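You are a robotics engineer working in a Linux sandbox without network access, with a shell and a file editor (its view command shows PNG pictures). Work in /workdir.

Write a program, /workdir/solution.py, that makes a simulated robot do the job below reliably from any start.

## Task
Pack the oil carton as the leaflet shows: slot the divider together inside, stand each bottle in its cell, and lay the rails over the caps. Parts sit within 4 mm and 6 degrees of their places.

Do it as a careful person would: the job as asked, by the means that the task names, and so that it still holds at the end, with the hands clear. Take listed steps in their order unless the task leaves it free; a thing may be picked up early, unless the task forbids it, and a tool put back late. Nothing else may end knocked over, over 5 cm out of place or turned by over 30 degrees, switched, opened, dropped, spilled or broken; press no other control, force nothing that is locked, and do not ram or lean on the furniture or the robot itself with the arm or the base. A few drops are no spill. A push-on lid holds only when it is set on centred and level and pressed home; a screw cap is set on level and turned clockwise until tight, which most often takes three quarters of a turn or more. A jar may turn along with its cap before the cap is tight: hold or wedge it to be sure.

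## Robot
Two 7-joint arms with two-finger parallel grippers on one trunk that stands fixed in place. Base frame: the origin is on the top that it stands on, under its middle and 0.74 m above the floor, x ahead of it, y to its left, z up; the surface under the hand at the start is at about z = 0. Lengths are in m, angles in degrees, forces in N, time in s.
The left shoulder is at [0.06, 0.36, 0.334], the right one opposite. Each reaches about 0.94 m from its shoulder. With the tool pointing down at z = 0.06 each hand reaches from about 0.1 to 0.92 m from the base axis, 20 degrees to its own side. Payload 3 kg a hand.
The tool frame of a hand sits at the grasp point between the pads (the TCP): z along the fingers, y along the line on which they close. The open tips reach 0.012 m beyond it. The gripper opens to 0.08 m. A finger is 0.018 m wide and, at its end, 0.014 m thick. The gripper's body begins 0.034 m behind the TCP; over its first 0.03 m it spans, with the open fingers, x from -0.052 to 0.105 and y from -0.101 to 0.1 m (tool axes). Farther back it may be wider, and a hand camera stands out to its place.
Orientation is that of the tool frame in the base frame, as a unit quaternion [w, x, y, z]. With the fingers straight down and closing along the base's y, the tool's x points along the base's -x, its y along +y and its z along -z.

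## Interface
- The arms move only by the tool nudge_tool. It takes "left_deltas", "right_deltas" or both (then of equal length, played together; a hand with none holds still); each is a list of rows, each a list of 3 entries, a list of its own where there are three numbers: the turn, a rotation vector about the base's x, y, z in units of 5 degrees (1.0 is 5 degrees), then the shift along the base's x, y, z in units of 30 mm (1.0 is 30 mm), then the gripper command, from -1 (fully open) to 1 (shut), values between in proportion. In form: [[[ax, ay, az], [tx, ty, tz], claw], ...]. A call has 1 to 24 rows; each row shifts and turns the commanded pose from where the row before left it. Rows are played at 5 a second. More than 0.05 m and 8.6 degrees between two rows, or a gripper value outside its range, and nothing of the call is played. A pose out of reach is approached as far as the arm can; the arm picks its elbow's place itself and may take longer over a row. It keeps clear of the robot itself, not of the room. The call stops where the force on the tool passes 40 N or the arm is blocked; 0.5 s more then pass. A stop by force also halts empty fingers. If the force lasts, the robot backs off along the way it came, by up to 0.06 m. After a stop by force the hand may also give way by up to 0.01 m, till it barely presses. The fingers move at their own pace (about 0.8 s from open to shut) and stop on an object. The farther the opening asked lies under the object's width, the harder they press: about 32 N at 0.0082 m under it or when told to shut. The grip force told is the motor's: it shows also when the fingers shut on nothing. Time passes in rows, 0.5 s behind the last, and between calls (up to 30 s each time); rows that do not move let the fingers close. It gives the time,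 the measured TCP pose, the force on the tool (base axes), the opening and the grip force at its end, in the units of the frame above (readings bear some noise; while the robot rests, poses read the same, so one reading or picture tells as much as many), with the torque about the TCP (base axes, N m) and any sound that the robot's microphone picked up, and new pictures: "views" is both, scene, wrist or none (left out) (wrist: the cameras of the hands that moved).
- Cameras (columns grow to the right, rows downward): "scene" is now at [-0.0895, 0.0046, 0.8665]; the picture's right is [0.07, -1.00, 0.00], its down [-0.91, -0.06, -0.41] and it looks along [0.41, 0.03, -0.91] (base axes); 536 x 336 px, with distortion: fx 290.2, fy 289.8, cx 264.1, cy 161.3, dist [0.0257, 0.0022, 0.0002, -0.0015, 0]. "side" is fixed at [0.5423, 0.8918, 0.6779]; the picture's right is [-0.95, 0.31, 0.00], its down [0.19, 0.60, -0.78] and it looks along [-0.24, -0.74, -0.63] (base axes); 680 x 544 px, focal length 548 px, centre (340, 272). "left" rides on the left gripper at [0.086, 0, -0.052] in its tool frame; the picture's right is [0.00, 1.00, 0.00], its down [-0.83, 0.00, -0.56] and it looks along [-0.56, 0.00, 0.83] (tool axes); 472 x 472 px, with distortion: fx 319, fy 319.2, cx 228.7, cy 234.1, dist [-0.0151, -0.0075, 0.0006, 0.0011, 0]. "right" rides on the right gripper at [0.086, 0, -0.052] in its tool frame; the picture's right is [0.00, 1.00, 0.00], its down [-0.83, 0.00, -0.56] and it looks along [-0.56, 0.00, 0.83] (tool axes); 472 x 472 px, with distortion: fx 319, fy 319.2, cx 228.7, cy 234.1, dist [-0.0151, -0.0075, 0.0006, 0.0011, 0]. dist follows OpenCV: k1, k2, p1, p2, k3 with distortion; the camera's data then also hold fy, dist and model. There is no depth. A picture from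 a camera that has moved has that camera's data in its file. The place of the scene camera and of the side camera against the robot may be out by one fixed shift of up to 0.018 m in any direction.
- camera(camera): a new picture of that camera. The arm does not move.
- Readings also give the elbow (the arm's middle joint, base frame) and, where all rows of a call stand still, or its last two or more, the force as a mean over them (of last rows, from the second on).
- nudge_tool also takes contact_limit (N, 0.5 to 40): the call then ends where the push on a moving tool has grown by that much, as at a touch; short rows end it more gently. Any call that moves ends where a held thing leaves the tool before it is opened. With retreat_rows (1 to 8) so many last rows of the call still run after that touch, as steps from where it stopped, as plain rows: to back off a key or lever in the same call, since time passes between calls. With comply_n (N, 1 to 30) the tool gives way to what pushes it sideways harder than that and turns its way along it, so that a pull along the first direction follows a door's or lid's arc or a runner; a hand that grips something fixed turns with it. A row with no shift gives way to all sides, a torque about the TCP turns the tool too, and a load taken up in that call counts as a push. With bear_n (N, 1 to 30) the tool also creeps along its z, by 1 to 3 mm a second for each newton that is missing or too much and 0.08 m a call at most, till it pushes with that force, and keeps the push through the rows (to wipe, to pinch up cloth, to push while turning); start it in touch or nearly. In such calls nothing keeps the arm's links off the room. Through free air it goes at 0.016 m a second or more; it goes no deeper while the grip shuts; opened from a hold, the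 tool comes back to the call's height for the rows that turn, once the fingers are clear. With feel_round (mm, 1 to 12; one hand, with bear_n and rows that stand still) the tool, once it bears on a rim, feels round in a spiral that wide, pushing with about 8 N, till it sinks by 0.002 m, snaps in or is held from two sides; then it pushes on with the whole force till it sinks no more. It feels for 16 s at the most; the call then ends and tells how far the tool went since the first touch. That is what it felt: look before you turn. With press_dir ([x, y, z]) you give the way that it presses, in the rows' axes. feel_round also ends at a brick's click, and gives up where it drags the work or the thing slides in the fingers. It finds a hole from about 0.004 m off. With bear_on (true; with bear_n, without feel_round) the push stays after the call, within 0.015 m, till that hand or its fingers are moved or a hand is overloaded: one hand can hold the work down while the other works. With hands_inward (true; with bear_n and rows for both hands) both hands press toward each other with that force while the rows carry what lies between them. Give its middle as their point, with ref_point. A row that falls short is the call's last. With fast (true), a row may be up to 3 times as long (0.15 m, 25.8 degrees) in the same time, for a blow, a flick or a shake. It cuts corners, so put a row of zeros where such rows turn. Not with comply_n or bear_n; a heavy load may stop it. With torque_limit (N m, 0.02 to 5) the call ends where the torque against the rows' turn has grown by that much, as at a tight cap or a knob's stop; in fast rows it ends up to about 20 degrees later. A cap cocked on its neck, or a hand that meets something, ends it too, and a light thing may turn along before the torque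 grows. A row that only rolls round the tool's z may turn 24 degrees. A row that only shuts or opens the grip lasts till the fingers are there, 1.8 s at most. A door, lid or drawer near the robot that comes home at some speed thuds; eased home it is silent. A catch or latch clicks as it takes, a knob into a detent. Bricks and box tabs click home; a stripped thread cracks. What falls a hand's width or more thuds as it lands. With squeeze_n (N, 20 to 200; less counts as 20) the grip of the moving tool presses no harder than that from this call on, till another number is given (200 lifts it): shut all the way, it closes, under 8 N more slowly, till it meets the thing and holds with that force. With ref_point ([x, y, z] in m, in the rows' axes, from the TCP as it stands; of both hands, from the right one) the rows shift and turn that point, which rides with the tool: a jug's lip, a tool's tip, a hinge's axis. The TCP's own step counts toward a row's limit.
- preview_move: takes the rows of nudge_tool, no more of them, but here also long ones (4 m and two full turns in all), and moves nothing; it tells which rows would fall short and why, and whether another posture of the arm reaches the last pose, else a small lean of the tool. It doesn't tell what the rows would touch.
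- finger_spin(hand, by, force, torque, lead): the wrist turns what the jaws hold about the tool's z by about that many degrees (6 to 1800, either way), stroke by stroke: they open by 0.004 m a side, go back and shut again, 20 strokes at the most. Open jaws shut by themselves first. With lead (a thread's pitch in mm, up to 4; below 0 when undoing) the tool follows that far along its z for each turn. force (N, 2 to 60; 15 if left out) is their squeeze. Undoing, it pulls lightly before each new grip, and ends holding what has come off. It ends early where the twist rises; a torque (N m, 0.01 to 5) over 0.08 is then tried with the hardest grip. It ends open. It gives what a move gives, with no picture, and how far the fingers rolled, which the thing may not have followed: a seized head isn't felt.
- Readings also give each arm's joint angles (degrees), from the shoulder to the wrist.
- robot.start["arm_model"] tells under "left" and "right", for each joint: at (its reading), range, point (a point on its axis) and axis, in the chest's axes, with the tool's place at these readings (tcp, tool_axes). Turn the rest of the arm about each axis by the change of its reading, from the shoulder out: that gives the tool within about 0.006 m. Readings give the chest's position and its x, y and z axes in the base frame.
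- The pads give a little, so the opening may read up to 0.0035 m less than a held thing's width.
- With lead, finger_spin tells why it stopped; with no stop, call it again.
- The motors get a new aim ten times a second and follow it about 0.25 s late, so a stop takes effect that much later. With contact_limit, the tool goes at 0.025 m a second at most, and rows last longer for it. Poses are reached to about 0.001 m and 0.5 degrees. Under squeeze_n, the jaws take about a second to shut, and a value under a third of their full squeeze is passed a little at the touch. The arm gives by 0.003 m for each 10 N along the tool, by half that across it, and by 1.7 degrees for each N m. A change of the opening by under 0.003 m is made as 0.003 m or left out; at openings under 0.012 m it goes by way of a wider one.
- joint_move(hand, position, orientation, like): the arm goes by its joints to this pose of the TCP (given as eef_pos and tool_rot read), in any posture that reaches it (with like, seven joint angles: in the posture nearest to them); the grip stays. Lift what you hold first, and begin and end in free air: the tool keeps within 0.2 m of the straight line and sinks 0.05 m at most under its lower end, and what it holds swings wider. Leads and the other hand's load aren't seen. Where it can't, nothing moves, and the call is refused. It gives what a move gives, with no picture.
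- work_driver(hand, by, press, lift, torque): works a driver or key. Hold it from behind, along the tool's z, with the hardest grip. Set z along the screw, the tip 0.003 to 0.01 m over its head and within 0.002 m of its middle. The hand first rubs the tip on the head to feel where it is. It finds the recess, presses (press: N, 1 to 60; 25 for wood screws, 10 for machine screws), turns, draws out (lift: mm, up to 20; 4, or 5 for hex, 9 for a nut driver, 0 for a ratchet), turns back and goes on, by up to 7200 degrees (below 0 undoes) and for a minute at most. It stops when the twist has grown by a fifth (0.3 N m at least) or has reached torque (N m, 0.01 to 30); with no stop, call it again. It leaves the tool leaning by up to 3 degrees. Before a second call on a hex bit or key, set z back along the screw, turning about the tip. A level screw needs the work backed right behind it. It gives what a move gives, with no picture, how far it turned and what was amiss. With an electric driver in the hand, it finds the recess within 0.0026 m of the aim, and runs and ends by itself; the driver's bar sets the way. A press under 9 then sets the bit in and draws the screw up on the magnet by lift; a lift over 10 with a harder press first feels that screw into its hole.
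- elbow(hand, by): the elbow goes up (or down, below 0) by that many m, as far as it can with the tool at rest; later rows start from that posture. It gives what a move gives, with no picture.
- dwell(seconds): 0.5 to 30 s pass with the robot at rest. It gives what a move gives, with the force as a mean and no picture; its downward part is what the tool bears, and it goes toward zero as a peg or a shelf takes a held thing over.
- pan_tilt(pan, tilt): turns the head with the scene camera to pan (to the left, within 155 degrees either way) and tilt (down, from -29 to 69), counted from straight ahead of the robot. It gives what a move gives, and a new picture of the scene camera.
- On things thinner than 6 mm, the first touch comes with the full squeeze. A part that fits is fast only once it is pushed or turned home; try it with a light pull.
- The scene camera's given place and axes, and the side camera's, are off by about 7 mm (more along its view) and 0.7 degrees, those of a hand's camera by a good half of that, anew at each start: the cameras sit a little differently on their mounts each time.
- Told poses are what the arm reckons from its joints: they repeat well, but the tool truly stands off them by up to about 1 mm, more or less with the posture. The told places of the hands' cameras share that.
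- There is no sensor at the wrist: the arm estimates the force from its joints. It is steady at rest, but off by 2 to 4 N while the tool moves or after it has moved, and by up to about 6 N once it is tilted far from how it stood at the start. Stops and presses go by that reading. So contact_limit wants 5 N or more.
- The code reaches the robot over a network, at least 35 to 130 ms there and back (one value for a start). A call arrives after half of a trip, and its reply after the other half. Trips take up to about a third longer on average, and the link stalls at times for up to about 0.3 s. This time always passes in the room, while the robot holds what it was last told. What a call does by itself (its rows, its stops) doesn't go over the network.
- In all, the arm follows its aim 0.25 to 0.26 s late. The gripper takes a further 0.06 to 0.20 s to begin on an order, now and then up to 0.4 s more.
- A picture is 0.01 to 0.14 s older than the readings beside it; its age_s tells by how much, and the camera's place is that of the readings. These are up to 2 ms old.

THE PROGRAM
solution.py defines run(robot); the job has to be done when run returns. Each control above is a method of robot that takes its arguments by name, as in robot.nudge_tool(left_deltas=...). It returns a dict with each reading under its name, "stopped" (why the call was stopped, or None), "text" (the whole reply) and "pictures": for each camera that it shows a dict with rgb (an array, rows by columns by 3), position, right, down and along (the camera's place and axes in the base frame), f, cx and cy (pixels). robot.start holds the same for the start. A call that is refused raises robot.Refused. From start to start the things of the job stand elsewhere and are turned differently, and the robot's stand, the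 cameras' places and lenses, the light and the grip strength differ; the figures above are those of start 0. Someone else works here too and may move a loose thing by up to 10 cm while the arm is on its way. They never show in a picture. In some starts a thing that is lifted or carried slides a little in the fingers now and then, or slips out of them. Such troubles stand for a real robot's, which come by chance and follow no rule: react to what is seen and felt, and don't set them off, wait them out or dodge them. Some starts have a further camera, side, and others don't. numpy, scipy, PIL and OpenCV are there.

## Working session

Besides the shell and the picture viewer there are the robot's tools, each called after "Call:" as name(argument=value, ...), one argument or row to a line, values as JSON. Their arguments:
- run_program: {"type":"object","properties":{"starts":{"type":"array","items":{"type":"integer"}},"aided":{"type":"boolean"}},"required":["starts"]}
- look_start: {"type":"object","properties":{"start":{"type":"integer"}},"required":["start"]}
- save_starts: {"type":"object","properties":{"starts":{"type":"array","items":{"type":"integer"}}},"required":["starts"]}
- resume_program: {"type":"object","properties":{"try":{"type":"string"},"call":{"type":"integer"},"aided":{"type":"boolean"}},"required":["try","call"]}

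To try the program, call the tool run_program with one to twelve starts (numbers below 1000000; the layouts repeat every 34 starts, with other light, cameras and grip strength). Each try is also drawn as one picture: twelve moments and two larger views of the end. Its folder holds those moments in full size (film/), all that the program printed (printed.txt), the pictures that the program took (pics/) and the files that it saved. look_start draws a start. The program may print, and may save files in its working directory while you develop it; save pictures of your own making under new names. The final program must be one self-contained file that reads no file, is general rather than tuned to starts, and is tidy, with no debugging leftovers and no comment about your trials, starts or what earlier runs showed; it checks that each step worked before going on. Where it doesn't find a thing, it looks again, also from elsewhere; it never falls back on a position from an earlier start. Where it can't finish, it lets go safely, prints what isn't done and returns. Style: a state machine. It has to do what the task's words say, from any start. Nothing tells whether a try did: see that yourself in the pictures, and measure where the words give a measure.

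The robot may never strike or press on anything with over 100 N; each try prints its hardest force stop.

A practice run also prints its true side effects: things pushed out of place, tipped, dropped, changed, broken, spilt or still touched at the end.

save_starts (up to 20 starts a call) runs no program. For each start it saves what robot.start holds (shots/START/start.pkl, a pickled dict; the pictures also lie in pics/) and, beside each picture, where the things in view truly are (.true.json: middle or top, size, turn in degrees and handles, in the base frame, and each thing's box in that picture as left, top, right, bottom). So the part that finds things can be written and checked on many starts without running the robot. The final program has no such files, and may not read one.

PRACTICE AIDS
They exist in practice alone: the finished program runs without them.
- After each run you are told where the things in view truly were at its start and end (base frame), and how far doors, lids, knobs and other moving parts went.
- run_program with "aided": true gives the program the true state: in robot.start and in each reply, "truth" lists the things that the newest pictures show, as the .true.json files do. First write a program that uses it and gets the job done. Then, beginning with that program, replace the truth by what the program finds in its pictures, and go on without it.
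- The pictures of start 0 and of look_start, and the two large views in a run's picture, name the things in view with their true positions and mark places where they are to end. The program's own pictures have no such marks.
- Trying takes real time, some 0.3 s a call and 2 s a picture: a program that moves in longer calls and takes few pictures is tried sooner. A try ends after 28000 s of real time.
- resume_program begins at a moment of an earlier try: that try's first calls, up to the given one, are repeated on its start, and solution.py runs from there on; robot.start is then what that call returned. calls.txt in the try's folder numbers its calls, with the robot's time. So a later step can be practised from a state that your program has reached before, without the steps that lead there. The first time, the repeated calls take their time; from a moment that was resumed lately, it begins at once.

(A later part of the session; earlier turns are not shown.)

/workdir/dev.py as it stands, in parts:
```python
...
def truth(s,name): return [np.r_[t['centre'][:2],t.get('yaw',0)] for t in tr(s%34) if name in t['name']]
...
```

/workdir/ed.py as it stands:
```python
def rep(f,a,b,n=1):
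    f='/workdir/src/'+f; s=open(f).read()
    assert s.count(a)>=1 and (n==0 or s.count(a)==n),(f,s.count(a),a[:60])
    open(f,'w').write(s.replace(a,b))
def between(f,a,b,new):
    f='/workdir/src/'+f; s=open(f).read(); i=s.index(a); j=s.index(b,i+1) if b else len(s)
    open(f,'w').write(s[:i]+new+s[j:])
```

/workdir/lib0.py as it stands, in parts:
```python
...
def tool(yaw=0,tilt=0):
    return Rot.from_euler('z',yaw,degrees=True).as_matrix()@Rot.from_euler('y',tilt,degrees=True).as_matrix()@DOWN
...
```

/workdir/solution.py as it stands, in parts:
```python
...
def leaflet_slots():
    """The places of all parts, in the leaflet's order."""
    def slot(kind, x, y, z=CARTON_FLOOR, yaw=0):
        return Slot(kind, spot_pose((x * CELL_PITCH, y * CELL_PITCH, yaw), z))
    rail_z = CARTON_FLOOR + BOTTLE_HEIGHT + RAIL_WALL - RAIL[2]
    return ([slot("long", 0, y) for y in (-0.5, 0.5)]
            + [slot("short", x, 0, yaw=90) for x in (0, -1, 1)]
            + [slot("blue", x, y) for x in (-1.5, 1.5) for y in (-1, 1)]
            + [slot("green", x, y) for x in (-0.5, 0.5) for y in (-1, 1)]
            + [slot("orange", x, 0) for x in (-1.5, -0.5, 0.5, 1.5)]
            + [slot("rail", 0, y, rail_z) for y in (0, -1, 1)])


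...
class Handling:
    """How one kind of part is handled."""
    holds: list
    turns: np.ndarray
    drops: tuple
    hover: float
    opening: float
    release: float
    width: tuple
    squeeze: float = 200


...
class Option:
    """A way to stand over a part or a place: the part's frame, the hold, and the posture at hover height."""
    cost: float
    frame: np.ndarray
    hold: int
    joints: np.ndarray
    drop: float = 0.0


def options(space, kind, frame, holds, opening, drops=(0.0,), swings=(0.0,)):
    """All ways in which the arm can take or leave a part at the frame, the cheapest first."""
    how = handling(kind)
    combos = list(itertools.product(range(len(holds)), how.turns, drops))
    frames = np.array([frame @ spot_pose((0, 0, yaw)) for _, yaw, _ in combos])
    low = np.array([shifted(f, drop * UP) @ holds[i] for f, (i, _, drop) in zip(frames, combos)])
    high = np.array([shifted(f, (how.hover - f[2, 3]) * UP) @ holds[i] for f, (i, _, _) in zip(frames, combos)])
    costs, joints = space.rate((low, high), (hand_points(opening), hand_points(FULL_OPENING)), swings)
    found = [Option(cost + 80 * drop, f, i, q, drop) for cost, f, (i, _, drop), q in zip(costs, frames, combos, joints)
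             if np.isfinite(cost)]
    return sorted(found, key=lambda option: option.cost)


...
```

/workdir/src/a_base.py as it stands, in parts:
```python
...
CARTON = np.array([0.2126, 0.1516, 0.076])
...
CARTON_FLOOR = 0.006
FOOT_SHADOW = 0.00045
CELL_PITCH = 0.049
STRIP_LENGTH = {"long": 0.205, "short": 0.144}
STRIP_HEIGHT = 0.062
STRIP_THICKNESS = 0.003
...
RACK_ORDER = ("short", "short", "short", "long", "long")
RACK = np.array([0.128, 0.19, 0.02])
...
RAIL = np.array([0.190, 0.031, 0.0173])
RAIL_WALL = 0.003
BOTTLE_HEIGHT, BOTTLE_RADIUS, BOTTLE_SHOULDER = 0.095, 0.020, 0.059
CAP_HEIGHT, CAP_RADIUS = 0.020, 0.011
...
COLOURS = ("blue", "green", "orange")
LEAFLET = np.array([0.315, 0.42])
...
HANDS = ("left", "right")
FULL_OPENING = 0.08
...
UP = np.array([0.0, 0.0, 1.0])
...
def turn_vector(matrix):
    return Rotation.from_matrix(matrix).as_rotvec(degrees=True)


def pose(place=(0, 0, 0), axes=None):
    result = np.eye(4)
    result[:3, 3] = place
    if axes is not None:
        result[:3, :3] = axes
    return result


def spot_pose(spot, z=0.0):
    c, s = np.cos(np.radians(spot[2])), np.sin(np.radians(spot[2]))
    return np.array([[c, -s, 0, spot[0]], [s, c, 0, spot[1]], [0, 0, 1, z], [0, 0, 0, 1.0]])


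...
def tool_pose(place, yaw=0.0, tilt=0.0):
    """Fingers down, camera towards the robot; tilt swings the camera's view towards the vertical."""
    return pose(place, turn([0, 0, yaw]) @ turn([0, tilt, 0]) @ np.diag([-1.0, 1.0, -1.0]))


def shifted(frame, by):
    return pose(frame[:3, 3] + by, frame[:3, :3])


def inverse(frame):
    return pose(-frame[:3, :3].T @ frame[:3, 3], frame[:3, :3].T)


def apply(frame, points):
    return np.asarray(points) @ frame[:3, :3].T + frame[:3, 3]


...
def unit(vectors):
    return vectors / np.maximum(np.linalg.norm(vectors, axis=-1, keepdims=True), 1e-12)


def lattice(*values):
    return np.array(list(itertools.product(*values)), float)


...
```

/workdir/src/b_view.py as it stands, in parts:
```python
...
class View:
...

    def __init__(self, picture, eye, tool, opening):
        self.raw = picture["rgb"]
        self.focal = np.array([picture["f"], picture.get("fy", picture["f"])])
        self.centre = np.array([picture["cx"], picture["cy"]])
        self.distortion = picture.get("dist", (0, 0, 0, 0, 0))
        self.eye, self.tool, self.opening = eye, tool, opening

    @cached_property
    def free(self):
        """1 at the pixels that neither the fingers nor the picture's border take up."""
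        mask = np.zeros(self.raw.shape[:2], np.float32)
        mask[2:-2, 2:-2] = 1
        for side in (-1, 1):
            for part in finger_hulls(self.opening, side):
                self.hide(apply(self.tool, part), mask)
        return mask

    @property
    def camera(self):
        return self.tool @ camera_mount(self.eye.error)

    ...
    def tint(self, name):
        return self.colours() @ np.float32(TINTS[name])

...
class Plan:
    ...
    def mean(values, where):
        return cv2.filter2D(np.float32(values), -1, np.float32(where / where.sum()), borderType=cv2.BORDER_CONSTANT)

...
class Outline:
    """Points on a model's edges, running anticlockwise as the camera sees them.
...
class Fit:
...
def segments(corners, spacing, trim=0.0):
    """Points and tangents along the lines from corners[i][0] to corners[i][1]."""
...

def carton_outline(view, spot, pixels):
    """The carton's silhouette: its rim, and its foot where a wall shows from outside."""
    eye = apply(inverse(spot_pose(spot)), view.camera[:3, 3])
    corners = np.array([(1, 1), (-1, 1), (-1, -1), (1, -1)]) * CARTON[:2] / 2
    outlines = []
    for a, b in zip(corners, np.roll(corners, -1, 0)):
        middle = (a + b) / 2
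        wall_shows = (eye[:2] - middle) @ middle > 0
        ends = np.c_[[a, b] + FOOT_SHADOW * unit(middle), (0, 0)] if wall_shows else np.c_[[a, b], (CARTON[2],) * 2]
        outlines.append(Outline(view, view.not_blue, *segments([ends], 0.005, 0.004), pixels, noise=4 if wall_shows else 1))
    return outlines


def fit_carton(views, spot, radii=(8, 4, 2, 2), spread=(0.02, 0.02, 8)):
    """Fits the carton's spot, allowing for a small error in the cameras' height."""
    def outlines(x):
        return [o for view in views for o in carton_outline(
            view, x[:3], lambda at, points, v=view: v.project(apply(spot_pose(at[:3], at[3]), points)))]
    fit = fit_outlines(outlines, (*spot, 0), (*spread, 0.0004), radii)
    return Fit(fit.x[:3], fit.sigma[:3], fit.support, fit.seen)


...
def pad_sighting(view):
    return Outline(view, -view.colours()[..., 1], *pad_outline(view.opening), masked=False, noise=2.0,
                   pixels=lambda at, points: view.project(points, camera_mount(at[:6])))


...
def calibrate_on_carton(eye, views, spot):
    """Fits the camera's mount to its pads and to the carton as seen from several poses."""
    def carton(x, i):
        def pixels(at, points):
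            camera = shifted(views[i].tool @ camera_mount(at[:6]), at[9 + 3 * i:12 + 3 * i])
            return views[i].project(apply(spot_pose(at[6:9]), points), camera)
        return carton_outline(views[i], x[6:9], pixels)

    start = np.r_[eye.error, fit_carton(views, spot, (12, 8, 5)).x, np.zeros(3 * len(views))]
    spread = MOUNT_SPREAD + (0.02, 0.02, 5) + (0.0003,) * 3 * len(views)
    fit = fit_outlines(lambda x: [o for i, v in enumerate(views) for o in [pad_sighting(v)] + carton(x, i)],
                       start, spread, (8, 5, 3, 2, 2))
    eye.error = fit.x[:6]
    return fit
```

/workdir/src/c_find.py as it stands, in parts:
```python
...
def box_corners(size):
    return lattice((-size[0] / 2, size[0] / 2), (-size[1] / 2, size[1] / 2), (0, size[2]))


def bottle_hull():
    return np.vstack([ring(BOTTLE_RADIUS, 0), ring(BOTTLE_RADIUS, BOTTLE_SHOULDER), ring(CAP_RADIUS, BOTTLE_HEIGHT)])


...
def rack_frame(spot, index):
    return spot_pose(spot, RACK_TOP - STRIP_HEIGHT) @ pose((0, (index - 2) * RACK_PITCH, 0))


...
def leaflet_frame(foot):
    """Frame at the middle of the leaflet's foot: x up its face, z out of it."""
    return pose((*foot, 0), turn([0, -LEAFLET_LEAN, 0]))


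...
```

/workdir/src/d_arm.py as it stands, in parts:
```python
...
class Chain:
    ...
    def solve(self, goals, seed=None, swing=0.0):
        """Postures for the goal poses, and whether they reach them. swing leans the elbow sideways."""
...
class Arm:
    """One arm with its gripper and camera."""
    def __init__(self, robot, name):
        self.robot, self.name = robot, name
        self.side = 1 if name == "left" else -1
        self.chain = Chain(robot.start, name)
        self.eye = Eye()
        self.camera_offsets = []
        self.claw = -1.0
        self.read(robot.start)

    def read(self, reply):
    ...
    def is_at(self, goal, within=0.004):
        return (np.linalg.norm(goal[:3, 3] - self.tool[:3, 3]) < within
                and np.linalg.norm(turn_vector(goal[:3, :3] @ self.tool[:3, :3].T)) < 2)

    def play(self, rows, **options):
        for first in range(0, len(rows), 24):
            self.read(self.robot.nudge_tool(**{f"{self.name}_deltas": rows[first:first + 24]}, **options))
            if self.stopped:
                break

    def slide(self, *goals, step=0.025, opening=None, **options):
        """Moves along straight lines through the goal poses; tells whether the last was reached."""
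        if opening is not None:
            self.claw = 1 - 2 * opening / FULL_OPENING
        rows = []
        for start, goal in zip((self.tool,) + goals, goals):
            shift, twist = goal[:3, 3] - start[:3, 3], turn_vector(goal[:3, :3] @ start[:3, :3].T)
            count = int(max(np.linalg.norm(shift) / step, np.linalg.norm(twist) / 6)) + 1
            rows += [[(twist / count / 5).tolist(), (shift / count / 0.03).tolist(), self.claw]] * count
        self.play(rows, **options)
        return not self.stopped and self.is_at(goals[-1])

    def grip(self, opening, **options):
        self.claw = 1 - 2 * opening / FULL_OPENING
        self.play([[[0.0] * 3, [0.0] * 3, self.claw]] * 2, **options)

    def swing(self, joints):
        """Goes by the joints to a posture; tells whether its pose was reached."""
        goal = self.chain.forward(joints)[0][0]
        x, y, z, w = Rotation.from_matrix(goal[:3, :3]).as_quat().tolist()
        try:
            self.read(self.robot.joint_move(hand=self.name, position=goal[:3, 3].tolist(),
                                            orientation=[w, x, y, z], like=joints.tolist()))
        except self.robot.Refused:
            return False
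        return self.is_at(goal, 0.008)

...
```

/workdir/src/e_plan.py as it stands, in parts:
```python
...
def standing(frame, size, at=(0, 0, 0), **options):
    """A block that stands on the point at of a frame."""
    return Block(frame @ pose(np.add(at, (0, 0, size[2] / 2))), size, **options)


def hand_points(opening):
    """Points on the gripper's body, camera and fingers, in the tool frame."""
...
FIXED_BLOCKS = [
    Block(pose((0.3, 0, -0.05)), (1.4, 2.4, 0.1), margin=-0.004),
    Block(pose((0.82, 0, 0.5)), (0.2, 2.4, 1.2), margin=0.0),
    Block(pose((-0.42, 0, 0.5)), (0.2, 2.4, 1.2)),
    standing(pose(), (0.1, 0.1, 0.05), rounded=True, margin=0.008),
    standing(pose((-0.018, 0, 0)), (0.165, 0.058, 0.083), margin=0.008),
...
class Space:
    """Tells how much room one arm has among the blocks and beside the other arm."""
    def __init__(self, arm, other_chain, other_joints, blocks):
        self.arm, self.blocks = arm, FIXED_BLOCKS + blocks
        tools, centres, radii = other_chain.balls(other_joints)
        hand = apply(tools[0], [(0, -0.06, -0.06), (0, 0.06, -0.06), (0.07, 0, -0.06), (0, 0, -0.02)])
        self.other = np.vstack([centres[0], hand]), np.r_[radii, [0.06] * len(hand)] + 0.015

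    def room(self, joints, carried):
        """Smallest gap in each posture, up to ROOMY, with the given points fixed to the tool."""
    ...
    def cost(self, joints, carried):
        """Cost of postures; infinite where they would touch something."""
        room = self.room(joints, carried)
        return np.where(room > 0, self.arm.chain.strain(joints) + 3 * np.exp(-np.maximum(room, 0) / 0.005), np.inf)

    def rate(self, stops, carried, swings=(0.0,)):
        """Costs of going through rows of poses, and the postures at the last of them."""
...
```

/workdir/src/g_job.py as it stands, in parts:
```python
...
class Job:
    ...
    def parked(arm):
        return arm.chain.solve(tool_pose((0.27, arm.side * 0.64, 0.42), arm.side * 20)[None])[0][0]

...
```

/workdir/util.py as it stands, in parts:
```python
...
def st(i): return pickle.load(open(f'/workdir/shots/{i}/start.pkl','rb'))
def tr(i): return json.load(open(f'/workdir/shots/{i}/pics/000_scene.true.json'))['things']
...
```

View /workdir/v/a.png

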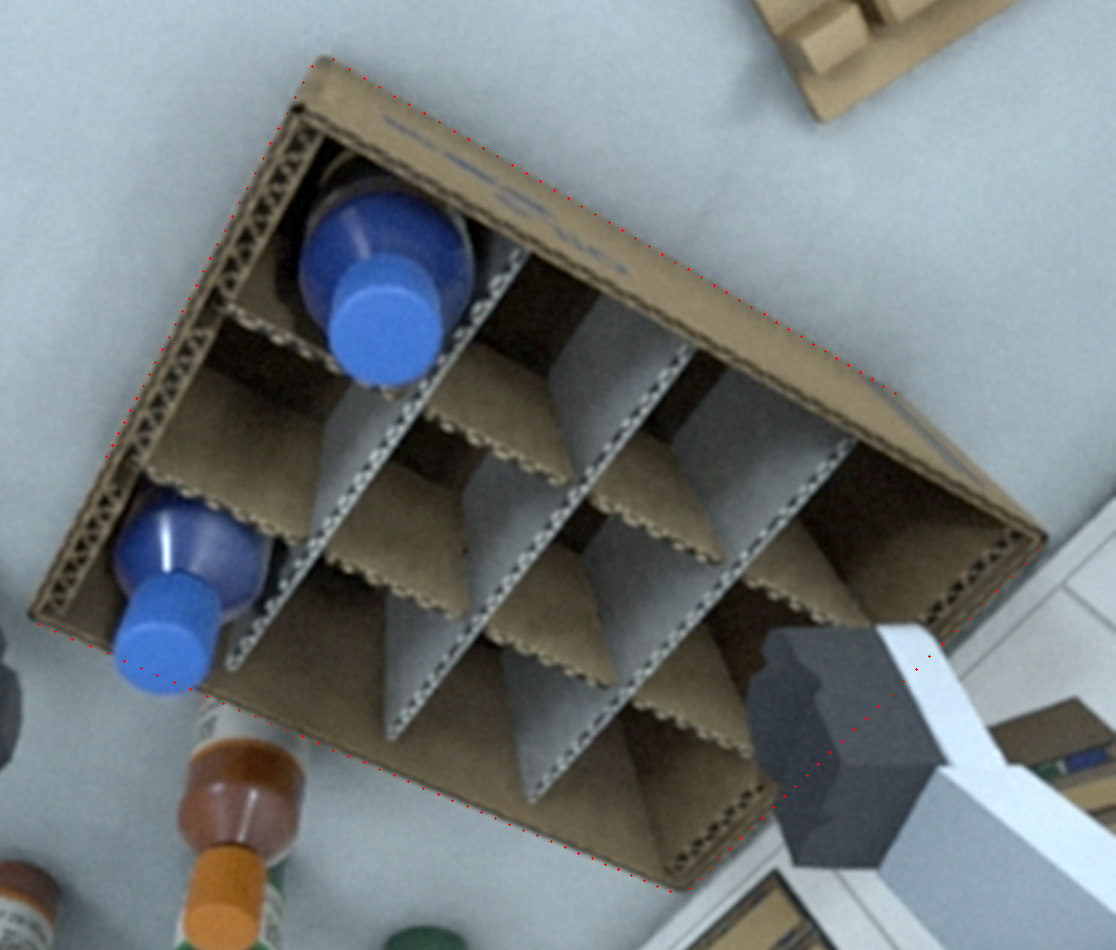

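```bash
cd /workdir && cat > p.py <<'EOF'
from ed import *
between('b_view.py','def carton_outline(','def fit_carton(','''def carton_outline(view, spot, pixels):
    """The carton's silhouette: its rim, or its foot where a wall shows from outside. Edge-on walls are left out."""
    eye = apply(inverse(spot_pose(spot)), view.camera[:3, 3])
    corners = np.array([(1, 1, 0), (-1, 1, 0), (-1, -1, 0), (1, -1, 0)]) * CARTON / 2
    for ends in np.stack([corners, np.roll(corners, -1, 0)], 1):
        middle = ends.mean(0)
        outside = (eye - middle) @ unit(middle)
        if outside < 0.001:
            yield Outline(view, view.not_blue, *segments([ends + CARTON[2] * UP], 0.005, 0.004), pixels)
        elif outside > 0.012:
            yield Outline(view, view.not_table, *segments([ends], 0.005, 0.004), pixels, noise=2.5)


''')
rep('a_base.py','FOOT_SHADOW = 0.00045\n','')
rep('b_view.py','''    @cached_property
    def whiteness''','''    @cached_property
    def not_table(self):
        return self.tint("card") + np.minimum(self.not_blue, -0.45)

    @cached_property
    def whiteness''')
rep('b_view.py','[pad_sighting(v)] + carton(x, i)]','[pad_sighting(v), *carton(x, i)]]')
rep('e_plan.py','np.r_[radii, [0.06] * len(hand)] + 0.015','np.r_[radii, [0.06] * len(hand)] + 0.035')
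rep('e_plan.py','''        room = self.room(joints, carried)
        return np.where(room > 0, ''','''        room = self.room(joints, carried)
        for posture in self.arm.barred:
            room[(np.abs(joints - posture) < (8, 8, 8, 8, 12, 12, 25)).all(1)] = 0
        return np.where(room > 0, ''')
rep('e_plan.py','''Cost of postures; infinite where they would touch something."""''','''Cost of postures; infinite where they would touch something or are like one that the robot refused."""''')
rep('d_arm.py','''        self.camera_offsets = []
''','''        self.camera_offsets = []
        self.barred = []
        self.parked = self.chain.solve(tool_pose((0.27, self.side * 0.64, 0.42), self.side * 20)[None])[0][0]
''')
between('d_arm.py','    def slide(','    def grip(','''    def rows(self, goals, step):
        rows = []
        for start, goal in zip((self.tool,) + goals, goals):
            shift, twist = goal[:3, 3] - start[:3, 3], turn_vector(goal[:3, :3] @ start[:3, :3].T)
            count = int(max(np.linalg.norm(shift) / step, np.linalg.norm(twist) / 6)) + 1
            rows += [[(twist / count / 5).tolist(), (shift / count / 0.03).tolist(), self.claw]] * count
        return rows

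    def can_slide(self, goal):
        """Tells whether the arm can go straight to the goal; if not, its present posture is barred."""
        reply = self.robot.preview_move(**{f"{self.name}_deltas": self.rows((goal,), 0.02)})
        if reply.get(f"{self.name} hand would fall short"):
            self.barred.append(self.joints)
            return False
        return True

    def slide(self, *goals, step=0.025, opening=None, **options):
        """Moves along straight lines through the goal poses; tells whether the last was reached."""
        if opening is not None:
            self.claw = 1 - 2 * opening / FULL_OPENING
        self.play(self.rows(goals, step), **options)
        return not self.stopped and self.is_at(goals[-1])

    def rise_to(self, z, opening=None):
        return self.slide(shifted(self.tool, max(0.0, z - self.tool[2, 3]) * UP), opening=opening)

''')
rep('d_arm.py','''        except self.robot.Refused:
            return False''','''        except self.robot.Refused:
            self.barred.append(joints)
            return False''')
EOF
python p.py && cat > src/f_scene.py <<'EOF'


# ---------------------------------------------------------------- what is known of the table

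@dataclass(eq=False)
class Slot:
    """A place in the carton, given in the carton's frame. trim is a correction to where the part is aimed."""
    kind: str
    frame: np.ndarray
    filled: bool = False
    tries: int = 0
    trim: np.ndarray = field(default_factory=lambda: np.zeros(3))


@dataclass(eq=False)
class Part:
    """A part that is not packed yet. Its frame lies under its middle, x along its length.

    slot is given for a part that sits badly in that slot.
    """
    kind: str
    frame: np.ndarray
    rack_index: int = None
    slot: Slot = None
    failures: int = 0
    set_aside: bool = False


def leaflet_slots():
    """The places of all parts, in the leaflet's order."""
    def slot(kind, x, y, z=CARTON_FLOOR, yaw=0):
        return Slot(kind, spot_pose((x * CELL_PITCH, y * CELL_PITCH, yaw), z))
    rail_z = CARTON_FLOOR + BOTTLE_HEIGHT + RAIL_WALL - RAIL[2]
    return ([slot("long", 0, y) for y in (-0.5, 0.5)]
            + [slot("short", x, 0, yaw=90) for x in (0, -1, 1)]
            + [slot("blue", x, y) for x in (-1.5, 1.5) for y in (-1, 1)]
            + [slot("green", x, y) for x in (-0.5, 0.5) for y in (-1, 1)]
            + [slot("orange", x, 0) for x in (-1.5, -0.5, 0.5, 1.5)]
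            + [slot("rail", 0, y, rail_z) for y in (0, -1, 1)])


def part_size(kind):
    if kind in COLOURS:
        return np.array([2 * BOTTLE_RADIUS, 2 * BOTTLE_RADIUS, BOTTLE_HEIGHT])
    return RAIL if kind == "rail" else np.array([STRIP_LENGTH[kind], STRIP_THICKNESS, STRIP_HEIGHT])


def part_blocks(kind, frame):
    if kind in COLOURS:
        return [standing(frame, (2 * radius, 2 * radius, height), rounded=True, margin=0.002)
                for radius, height in ((BOTTLE_RADIUS, BOTTLE_SHOULDER + 0.007), (CAP_RADIUS, BOTTLE_HEIGHT))]
    return [standing(frame, part_size(kind), margin=0.002)]


def part_points(kind):
    if kind in COLOURS:
        return bottle_hull()[::2]
    length, width, height = part_size(kind)
    return lattice(np.linspace(-length / 2, length / 2, 9), (-width / 2, width / 2), (0, height))


class Scene:
    def __init__(self):
        self.carton = self.rack = self.leaflet = None
        self.racked = list(range(len(RACK_ORDER)))
        self.loose = []
        self.slots = leaflet_slots()

    def frame_of(self, slot):
        return spot_pose(self.carton) @ slot.frame

    def carton_hull(self):
        return apply(spot_pose(self.carton), box_corners(CARTON))

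    def in_carton(self, frame):
        return (np.abs((inverse(spot_pose(self.carton)) @ frame)[:2, 3]) < CARTON[:2] / 2).all()

    def row_under(self, rail):
        return [slot for slot in self.slots if slot.kind in COLOURS and slot.frame[1, 3] == rail.frame[1, 3]]

    def blocks(self, without=None):
        if self.leaflet is None:
            blocks = [standing(pose((0.35, 0, 0)), (0.7, 1.8, 0.1)), standing(pose((0.66, 0, 0)), (0.2, 1.8, 0.27))]
        else:
            blocks = [standing(leaflet_frame(self.leaflet), (*LEAFLET, 0.06), (LEAFLET[0] / 2, 0, -0.06), margin=0.012)]
        if self.carton is not None:
            frame, (length, width, height) = spot_pose(self.carton), CARTON
            for side in (-1, 1):
                blocks += [standing(frame, (0.012, width, height), (side * (length / 2 - 0.006), 0, 0)),
                           standing(frame, (length, 0.012, height), (0, side * (width / 2 - 0.006), 0))]
        if self.rack is not None:
            blocks.append(standing(spot_pose(self.rack), RACK))
        for part in self.loose:
            if part is not without:
                blocks += part_blocks(part.kind, part.frame)
        for slot in self.slots:
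            if slot.filled:
                blocks += part_blocks(slot.kind, self.frame_of(slot))
        return blocks

    def free_frames(self, part):
        """Frames on the table at which the part would lie well clear of everything, the roomiest first."""
        blocks = FIXED_BLOCKS[1:] + self.blocks(part) + [standing(spot_pose(self.carton), CARTON)]
        yaws = (0,) if part.kind in COLOURS else range(0, 180, 30)
        frames = np.array([spot_pose(spot) for spot in lattice(np.arange(0.2, 0.56, 0.025), np.arange(-0.6, 0.61, 0.025), yaws)])
        points = part_points(part.kind)[::2] @ frames[:, :3, :3].swapaxes(1, 2) + frames[:, None, :3, 3]
        gaps = np.min([block.distance(points.reshape(-1, 3)).reshape(len(frames), -1).min(1) for block in blocks], axis=0)
        return [frames[i] for i in np.argsort(-gaps) if gaps[i] > 0.025]


# ---------------------------------------------------------------- choosing grips

@dataclass
class Handling:
    """How one kind of part is handled."""
    holds: list         # (pose of the tool in the part's frame, cost)
    turns: tuple        # yaws under which the part looks the same
    drops: tuple        # heights over its seat at which it may be let go
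    hover: float        # height of its foot while it is carried
    opening: float      # opening to take it
    release: float      # opening to let it go
    width: tuple        # range of the opening while it is held
    squeeze: float = 200


def handling(kind):
    if kind in COLOURS:
        tilts = ((10, 0), (0, 0.1), (20, 0.6), (30, 2), (-12, 2), (45, 5), (60, 7), (-25, 5), (-40, 7))
        holds = [(tool_pose((0, 0, 0.087), 0, tilt), cost) for tilt, cost in tilts]
        return Handling(holds, tuple(range(0, 360, 15)), (0.0008,), 0.118, 0.042, 0.031, (0.017, 0.025))
    if kind == "rail":
        tilts = ((10, 0), (0, 0.3), (20, 0.8), (30, 2), (-12, 3))
        holds = [(tool_pose((-along, 0, RAIL[2] - 0.0008), 0, tilt), cost + 40 * abs(along - 0.015))
                 for tilt, cost in tilts for along in (0.015, 0.035, 0.055, 0.075, -0.02, -0.05, -0.075)]
        return Handling(holds, (0, 180), (0.0008,), 0.16, 0.042, 0.039, (0.026, 0.034), 20)
    tilts = ((15, 0), (8, 0.6), (0, 1.2), (24, 1.5), (33, 3))
    holds = [(tool_pose((0, 0, STRIP_HEIGHT - depth), 0, tilt), cost + extra)
             for tilt, cost in tilts for depth, extra in ((0.003, 0), (0.0, 0.4))]
    return Handling(holds, (0, 180), (0.001, 0.005, 0.01), 0.118, 0.022, 0.014, (0.0008, 0.005))


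@dataclass
class Option:
    """A way to stand over a part or a place: the part's frame, the hold, and the posture at hover height."""
    cost: float
    frame: np.ndarray
    hold: int
    joints: np.ndarray
    drop: float


@dataclass
class Move:
    """One part's way to a slot of the carton or, without a slot, to a free frame on the table."""
    cost: float
    arm: Arm
    part: Part
    pick: Option
    goal: np.ndarray
    slot: Slot = None
    place: Option = None
    attempts: int = 0


SWINGS = ((0.0,), (-45.0, 45.0), (-80.0, 80.0))
EASY_COST = 8.0
DETOUR_COST = 4.0


def options(space, kind, frame, holds, opening, drops=(0.0,), swings=(0.0,)):
    """All ways in which the arm can take or leave a part at the frame, the cheapest first."""
    how = handling(kind)
    combos = list(itertools.product(range(len(holds)), how.turns, drops))
    frames = np.array([frame @ spot_pose((0, 0, yaw)) for _, yaw, _ in combos])
    low = np.array([shifted(f, drop * UP) @ holds[i] for f, (i, _, drop) in zip(frames, combos)])
    high = np.array([shifted(f, (how.hover - f[2, 3]) * UP) @ holds[i] for f, (i, _, _) in zip(frames, combos)])
    costs, joints = space.rate((low, high), (hand_points(opening), hand_points(FULL_OPENING)), swings)
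    found = [Option(cost + 80 * drop, f, i, q, drop) for cost, f, (i, _, drop), q in zip(costs, frames, combos, joints)
             if np.isfinite(cost)]
    return sorted(found, key=lambda option: option.cost)


def travel(start, goal):
    return np.abs(np.subtract(goal, start)).max(-1) / 100


def cheapest(moves):
    return min((move for move in moves if move is not None), key=lambda move: move.cost, default=None)


class Planner:
    """Chooses the part, the arm, the grip and the posture for each move."""

    def __init__(self, arms, scene):
        self.arms, self.scene = arms, scene

    def other(self, arm):
        return self.arms[arm is self.arms[0]]

    def space(self, arm, without=None):
        """The arm's room while the other arm is parked."""
        return Space(arm, self.other(arm).chain, self.other(arm).parked, self.scene.blocks(without))

    def moves(self, arm, part, goals, swings):
        how = handling(part.kind)
        holds, space = [hold for hold, _ in how.holds], self.space(arm, part)
        picks = options(space, part.kind, part.frame, holds, how.opening, swings=swings)[:60]
        used = sorted({pick.hold for pick in picks})
        for goal in goals if picks else ():
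            places = options(space, part.kind, goal, [holds[i] for i in used], how.release, how.drops, swings)
            for pick in picks:
                rest = [place.cost + travel(pick.joints, place.joints) for place in places if used[place.hold] == pick.hold]
                if rest:
                    cost = pick.cost + how.holds[pick.hold][1] + min(rest) + 0.7 * travel(arm.joints, pick.joints)
                    yield Move(cost + 2 * part.failures, arm, part, pick, goal)

    def best_move(self, parts, goals):
        """The cheapest move of one of the parts to one of the goals, or None."""
        best = None
        for swings in SWINGS:
            best = cheapest([best] + [move for arm in self.arms for part in parts for move in self.moves(arm, part, goals, swings)])
            if best is not None and best.cost < EASY_COST:
                break
        return best

    def spare_frames(self, part, away_from=()):
        """A few free frames from which the part could easily be taken to a slot of its kind."""
        slot = next(slot for slot in self.scene.slots if slot.kind == part.kind and not slot.filled)
        tried, good = [], []
        for frame in self.scene.free_frames(part):
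            out = [np.linalg.norm(frame[:2, 3] - arm.chain.shoulder[:2]) for arm in self.arms]
            crowded = any(np.linalg.norm(frame[:2, 3] - other[:2, 3]) < 0.22 for other in away_from)
            if 0.33 < min(out) < 0.55 and not crowded and all(np.abs(frame - other).max() > 0.09 for other in tried):
                tried.append(frame)
                move = cheapest(move for arm in self.arms for move in
                                self.moves(arm, Part(part.kind, frame), [self.scene.frame_of(slot)], SWINGS[0]))
                if move is not None:
                    good.append((move.cost, frame))
                if len(tried) == 16:
                    break
        return [frame for _, frame in sorted(good, key=lambda item: item[0])[:6]]

    def plan(self, slot, parts):
        """The next move towards filling the slot: straight there, by way of the table, or out of a neighbour's way."""
        direct = self.best_move(parts, [self.scene.frame_of(slot)])
        if direct is not None:
            direct.slot = slot
        movable = [part for part in parts if part.kind not in STRIP_LENGTH and (direct is None or not part.set_aside)]
        if not movable or direct is not None and direct.cost < EASY_COST + DETOUR_COST:
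            return direct or self.clear_around(parts)
        detour = self.best_move(movable, self.spare_frames(movable[0]))
        if detour is not None:
            detour.cost += DETOUR_COST
        return cheapest([direct, detour]) or self.clear_around(parts)

    def clear_around(self, parts):
        """A move that takes the nearest loose neighbour of the parts out of their way, or None."""
        def distance(other):
            return min(np.linalg.norm(other.frame[:2, 3] - part.frame[:2, 3]) for part in parts)

        frames = [part.frame for part in parts] + [spot_pose(self.scene.carton)]
        for other in sorted(self.scene.loose, key=distance):
            if 0 < distance(other) < 0.25 and other.kind not in STRIP_LENGTH and other.slot is None and not other.set_aside:
                move = self.best_move([other], self.spare_frames(other, frames))
                if move is not None:
                    return move
        return None
EOF
cat > sim.py <<'EOF'
# offline planning over the 34 layouts, from the true places (no rails)
from dev import *
import time
def say(*a): pass
for s in map(int,sys.argv[1:]):
    class R: start=st(s)
    arms=[Arm(R,h) for h in HANDS]; sc=Scene(); sc.leaflet=np.array([0.51,0.0]); T=tr(s)
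    for t in T:
        if 'leaflet' in t['name']: print(t)
    sc.carton=truth(s,'carton')[0]
    lg=np.mean(truth(s,'long'),0)[:2]; sh=np.mean(truth(s,'short'),0)[:2]; d=unit(lg-sh)
    sc.rack=np.r_[sh+d*0.035,np.degrees(np.arctan2(d[1],d[0]))-90]
    sc.leaflet=np.array([0.53,sc.carton[1]*0+0.05])
    sc.loose=[Part(RACK_ORDER[i],rack_frame(sc.rack,i),i) for i in range(5)]+[Part(c,pose((*p[:2],0))) for c in COLOURS for p in truth(s,c)]
    sc.loose=[p for p in sc.loose if not (p.frame[0,3]>0.47 and abs(p.frame[1,3]-0.05)<0.27)]
    pl=Planner(arms,sc); out=[]; t0=time.time()
    for a in arms: a.joints=a.parked
    for slot in sc.slots:
        while not slot.filled:
            parts=[p for p in sc.loose if p.kind==slot.kind]
            if not parts: slot.filled=slot.kind!='rail'; break
            m=pl.plan(slot,parts)
            if m is None: out.append('NONE:%s%s'%(slot.kind,[p.frame[:2,3] for p in parts])); sc.loose.remove(parts[0]); slot.filled=True; break
            out.append('%s%s%.0f%s'%(m.part.kind[0],m.arm.name[0].upper(),m.cost,'' if m.slot else '>h%d(%.2f %.2f)'%(m.pick.hold,*m.part.frame[:2,3])))
            m.arm.joints=m.pick.joints; pl.other(m.arm).joints=pl.other(m.arm).parked
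            if m.slot: slot.filled=True; sc.loose.remove(m.part)
            else: m.part.frame=m.goal; m.part.set_aside=True
    print(s,'%.0fs'%(time.time()-t0),' '.join(out),flush=True)
EOF
mv src/g_job.py g_old.py; export OMP_NUM_THREADS=1 OPENBLAS_NUM_THREADS=1; (timeout 550 python sim.py $(seq 0 2 33) > s0.txt 2>&1 & timeout 550 python sim.py $(seq 1 2 33) > s1.txt 2>&1; wait); sort -n s0.txt s1.txt | cut -c1-260
```

```text
0 13s lL3 lL3 sL2 sL2 sL2 bR3 bR3 bR4 gR2 gR2 gR8 oR3 oR2 oR16>h6(0.08 -0.01) oR2
1 16s lL5 lL4 sR4 sR5 sR4 bL6 bR4 gR3 gR3 gR7 oR4 oR3 oL11 oR13>h6(0.18 -0.30) oR3
2 8s lL3 lL2 sL2 sL2 sL2 bR3 bR5 bL5 gR3 gR3 gR11 oR2 oR2 oR2 oL3
3 10s lL2 lL2 sL2 sL2 sL2 bL3 bL4 gR2 gL3 gR11 oR2 oL6 oR12 oR12
4 14s lL3 lL2 sL2 sL2 sL2 bR3 bL6 bR11 gR2 gR2 gR3 oR2 oR2 oL6 oR12>h5(0.09 -0.20) oR2
5 13s lL3 lL2 sL2 sL2 sL2 bR3 bL7 gR3 gR3 gL4 oR2 oR3 oR5 oR12>h5(0.14 -0.22) oR2
6 14s lL3 lL3 sL2 sL3 sL2 bL4 bR5 gR2 gR5 gR12>h6(0.20 -0.41) gR3 oR3 oR3 oR11
7 9s lL3 lL3 sL2 sL3 sL2 bR3 bR4 bL5 gR2 gL3 gR11 oR2 oR2 oL4 oR9
8 8s lR4 lR5 sR3 sR3 sR4 bR3 bL4 bR4 gR2 gR3 gR7 oR2 oL3 oL3 oL5
9 6s lR4 lR3 sL3 sL2 sL3 bR3 bR10 gR3 gL5 gL7 oR2 oR3 oL12
10 7s lL3 lL2 sL2 sL2 sL2 bR3 bL4 bL3 gR3 gR3 oR2 oR2 oR5 oL11
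11 13s lL15 lL8 sL8 sR6 sL10 bR5 bR4 gL9 gR3 gL11>h1(0.09 0.02) gL10 oR3 oR4 oR6 oL11
12 7s lL6 lL3 sR4 sR4 sL5 bL9 bR4 gR5 gL4 gL6 oR5 oR3 oL6
13 14s lL7 lL7 sR7 sL8 sL8 bL9 bR5 bL12 gR4 gR3 gL7 oR4 oR2 oL6
14 10s lL5 lL3 sL4 sL5 sL4 bL9 bR4 bR5 gR4 gR5 gL8 oR5 oR2 oR2 oL12
15 15s lL5 lL4 sR4 sR4 sR3 bR5 bR3 bL4 gR3 gR3 gL5 oL6 oL7 oL8 oR13>h6(0.09 -0.23) oR2
16 9s lL4 lL3 sL2 sL2 sL4 bR3 bR13 gR2 gR2 gL4 oR3 oR2 oR3
17 8s lL3 lL2 sL2 sL2 sL2 bL3 bL3 bR4 gR3 gL6 oR3 oR2 oR3 oL10
18 7s lL3 lL2 sL2 sL2 sL3 bR3 bL3 bL7 gR3 gR3 gL4 oR2 oR2 oR2 oR2
19 12s lR5 lR4 sR3 sR3 sR4 bR4 bL4 gR3 gL2 gL3 oL3 oL4 oR11>h5(0.18 -0.24) oR2
20 17s lL7 lL7 sL7 sL7 sR8 bL8 bR4 bL7 gR3 gL4 gL9 oR4 oR2 oR2 oL13
21 10s lL3 lL2 sL2 sL2 sL2 bR3 bL5 bR13 gL3 gL3 oR2 oR2 oR1 oR4
22 5s lL5 lL4 sL2 sL3 sL4 bL4 bL3 gL2 gR2 gR3 oR2 oR2 oR5
23 13s lL3 lL2 sL2 sL2 sL2 bL3 bR3 bL4 gL3 gR9 gR16 oL3 oR2 oR3 oR12
24 14s lR4 lR7 sR3 sR3 sR3 bR3 bR4 bL4 gL2 gR2 gR2 oR2 oR2 oR6 oR14>h6(0.07 -0.23) oR2
25 11s lL5 lL4 sL3 sL3 sR4 bR4 bR13 gL2 gL2 gR5 oR2 oL3 oL2 oR3
26 14s lR5 lR4 sL3 sL3 sR4 bR4 bL4 bR6 gR3 gR2 gL4 oR2 oL3 oL3 oR12>h5(0.11 -0.20) oR2
27 12s lL5 lL5 sR5 sR6 sL6 bL8 bL8 gR4 gR3 gR10 oR7 oR5 oR11>h5(0.19 -0.27) oR2
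28 13s lL4 lL3 sL3 sL3 sL3 bR3 bR3 bR6 gR3 gR2 gR9 oR2 oR2 oR6 oR11>h5(0.16 -0.49) oR3
29 17s lL8 lL7 sR7 sR7 sL8 bL9 bR4 bR3 gR5 gL4 gR12 oR5 oR12>h5(0.08 -0.18) oR3
30 20s lL3 lL3 sL3 sL2 sL2 bR3 bR3 bR7 gR3 gL4 gR8 oR2 oR2 oR13>h6(0.19 -0.35) oR2 oR14
31 11s lR7 lL8 sR3 sR3 sR3 bR3 bR4 gR3 gL4 gR12 oR2 oR2 oR2 oL3
32 11s lL4 lL3 sL3 sL2 sL2 bL4 bL8 bR12 gR2 gR2 gL2 oL3 oL2 oR2
33 8s lL4 lL4 sL3 sL3 sL3 bL3 bR4 bR11 gR2 gL4 gL6 oR2 oR2 oR6
```

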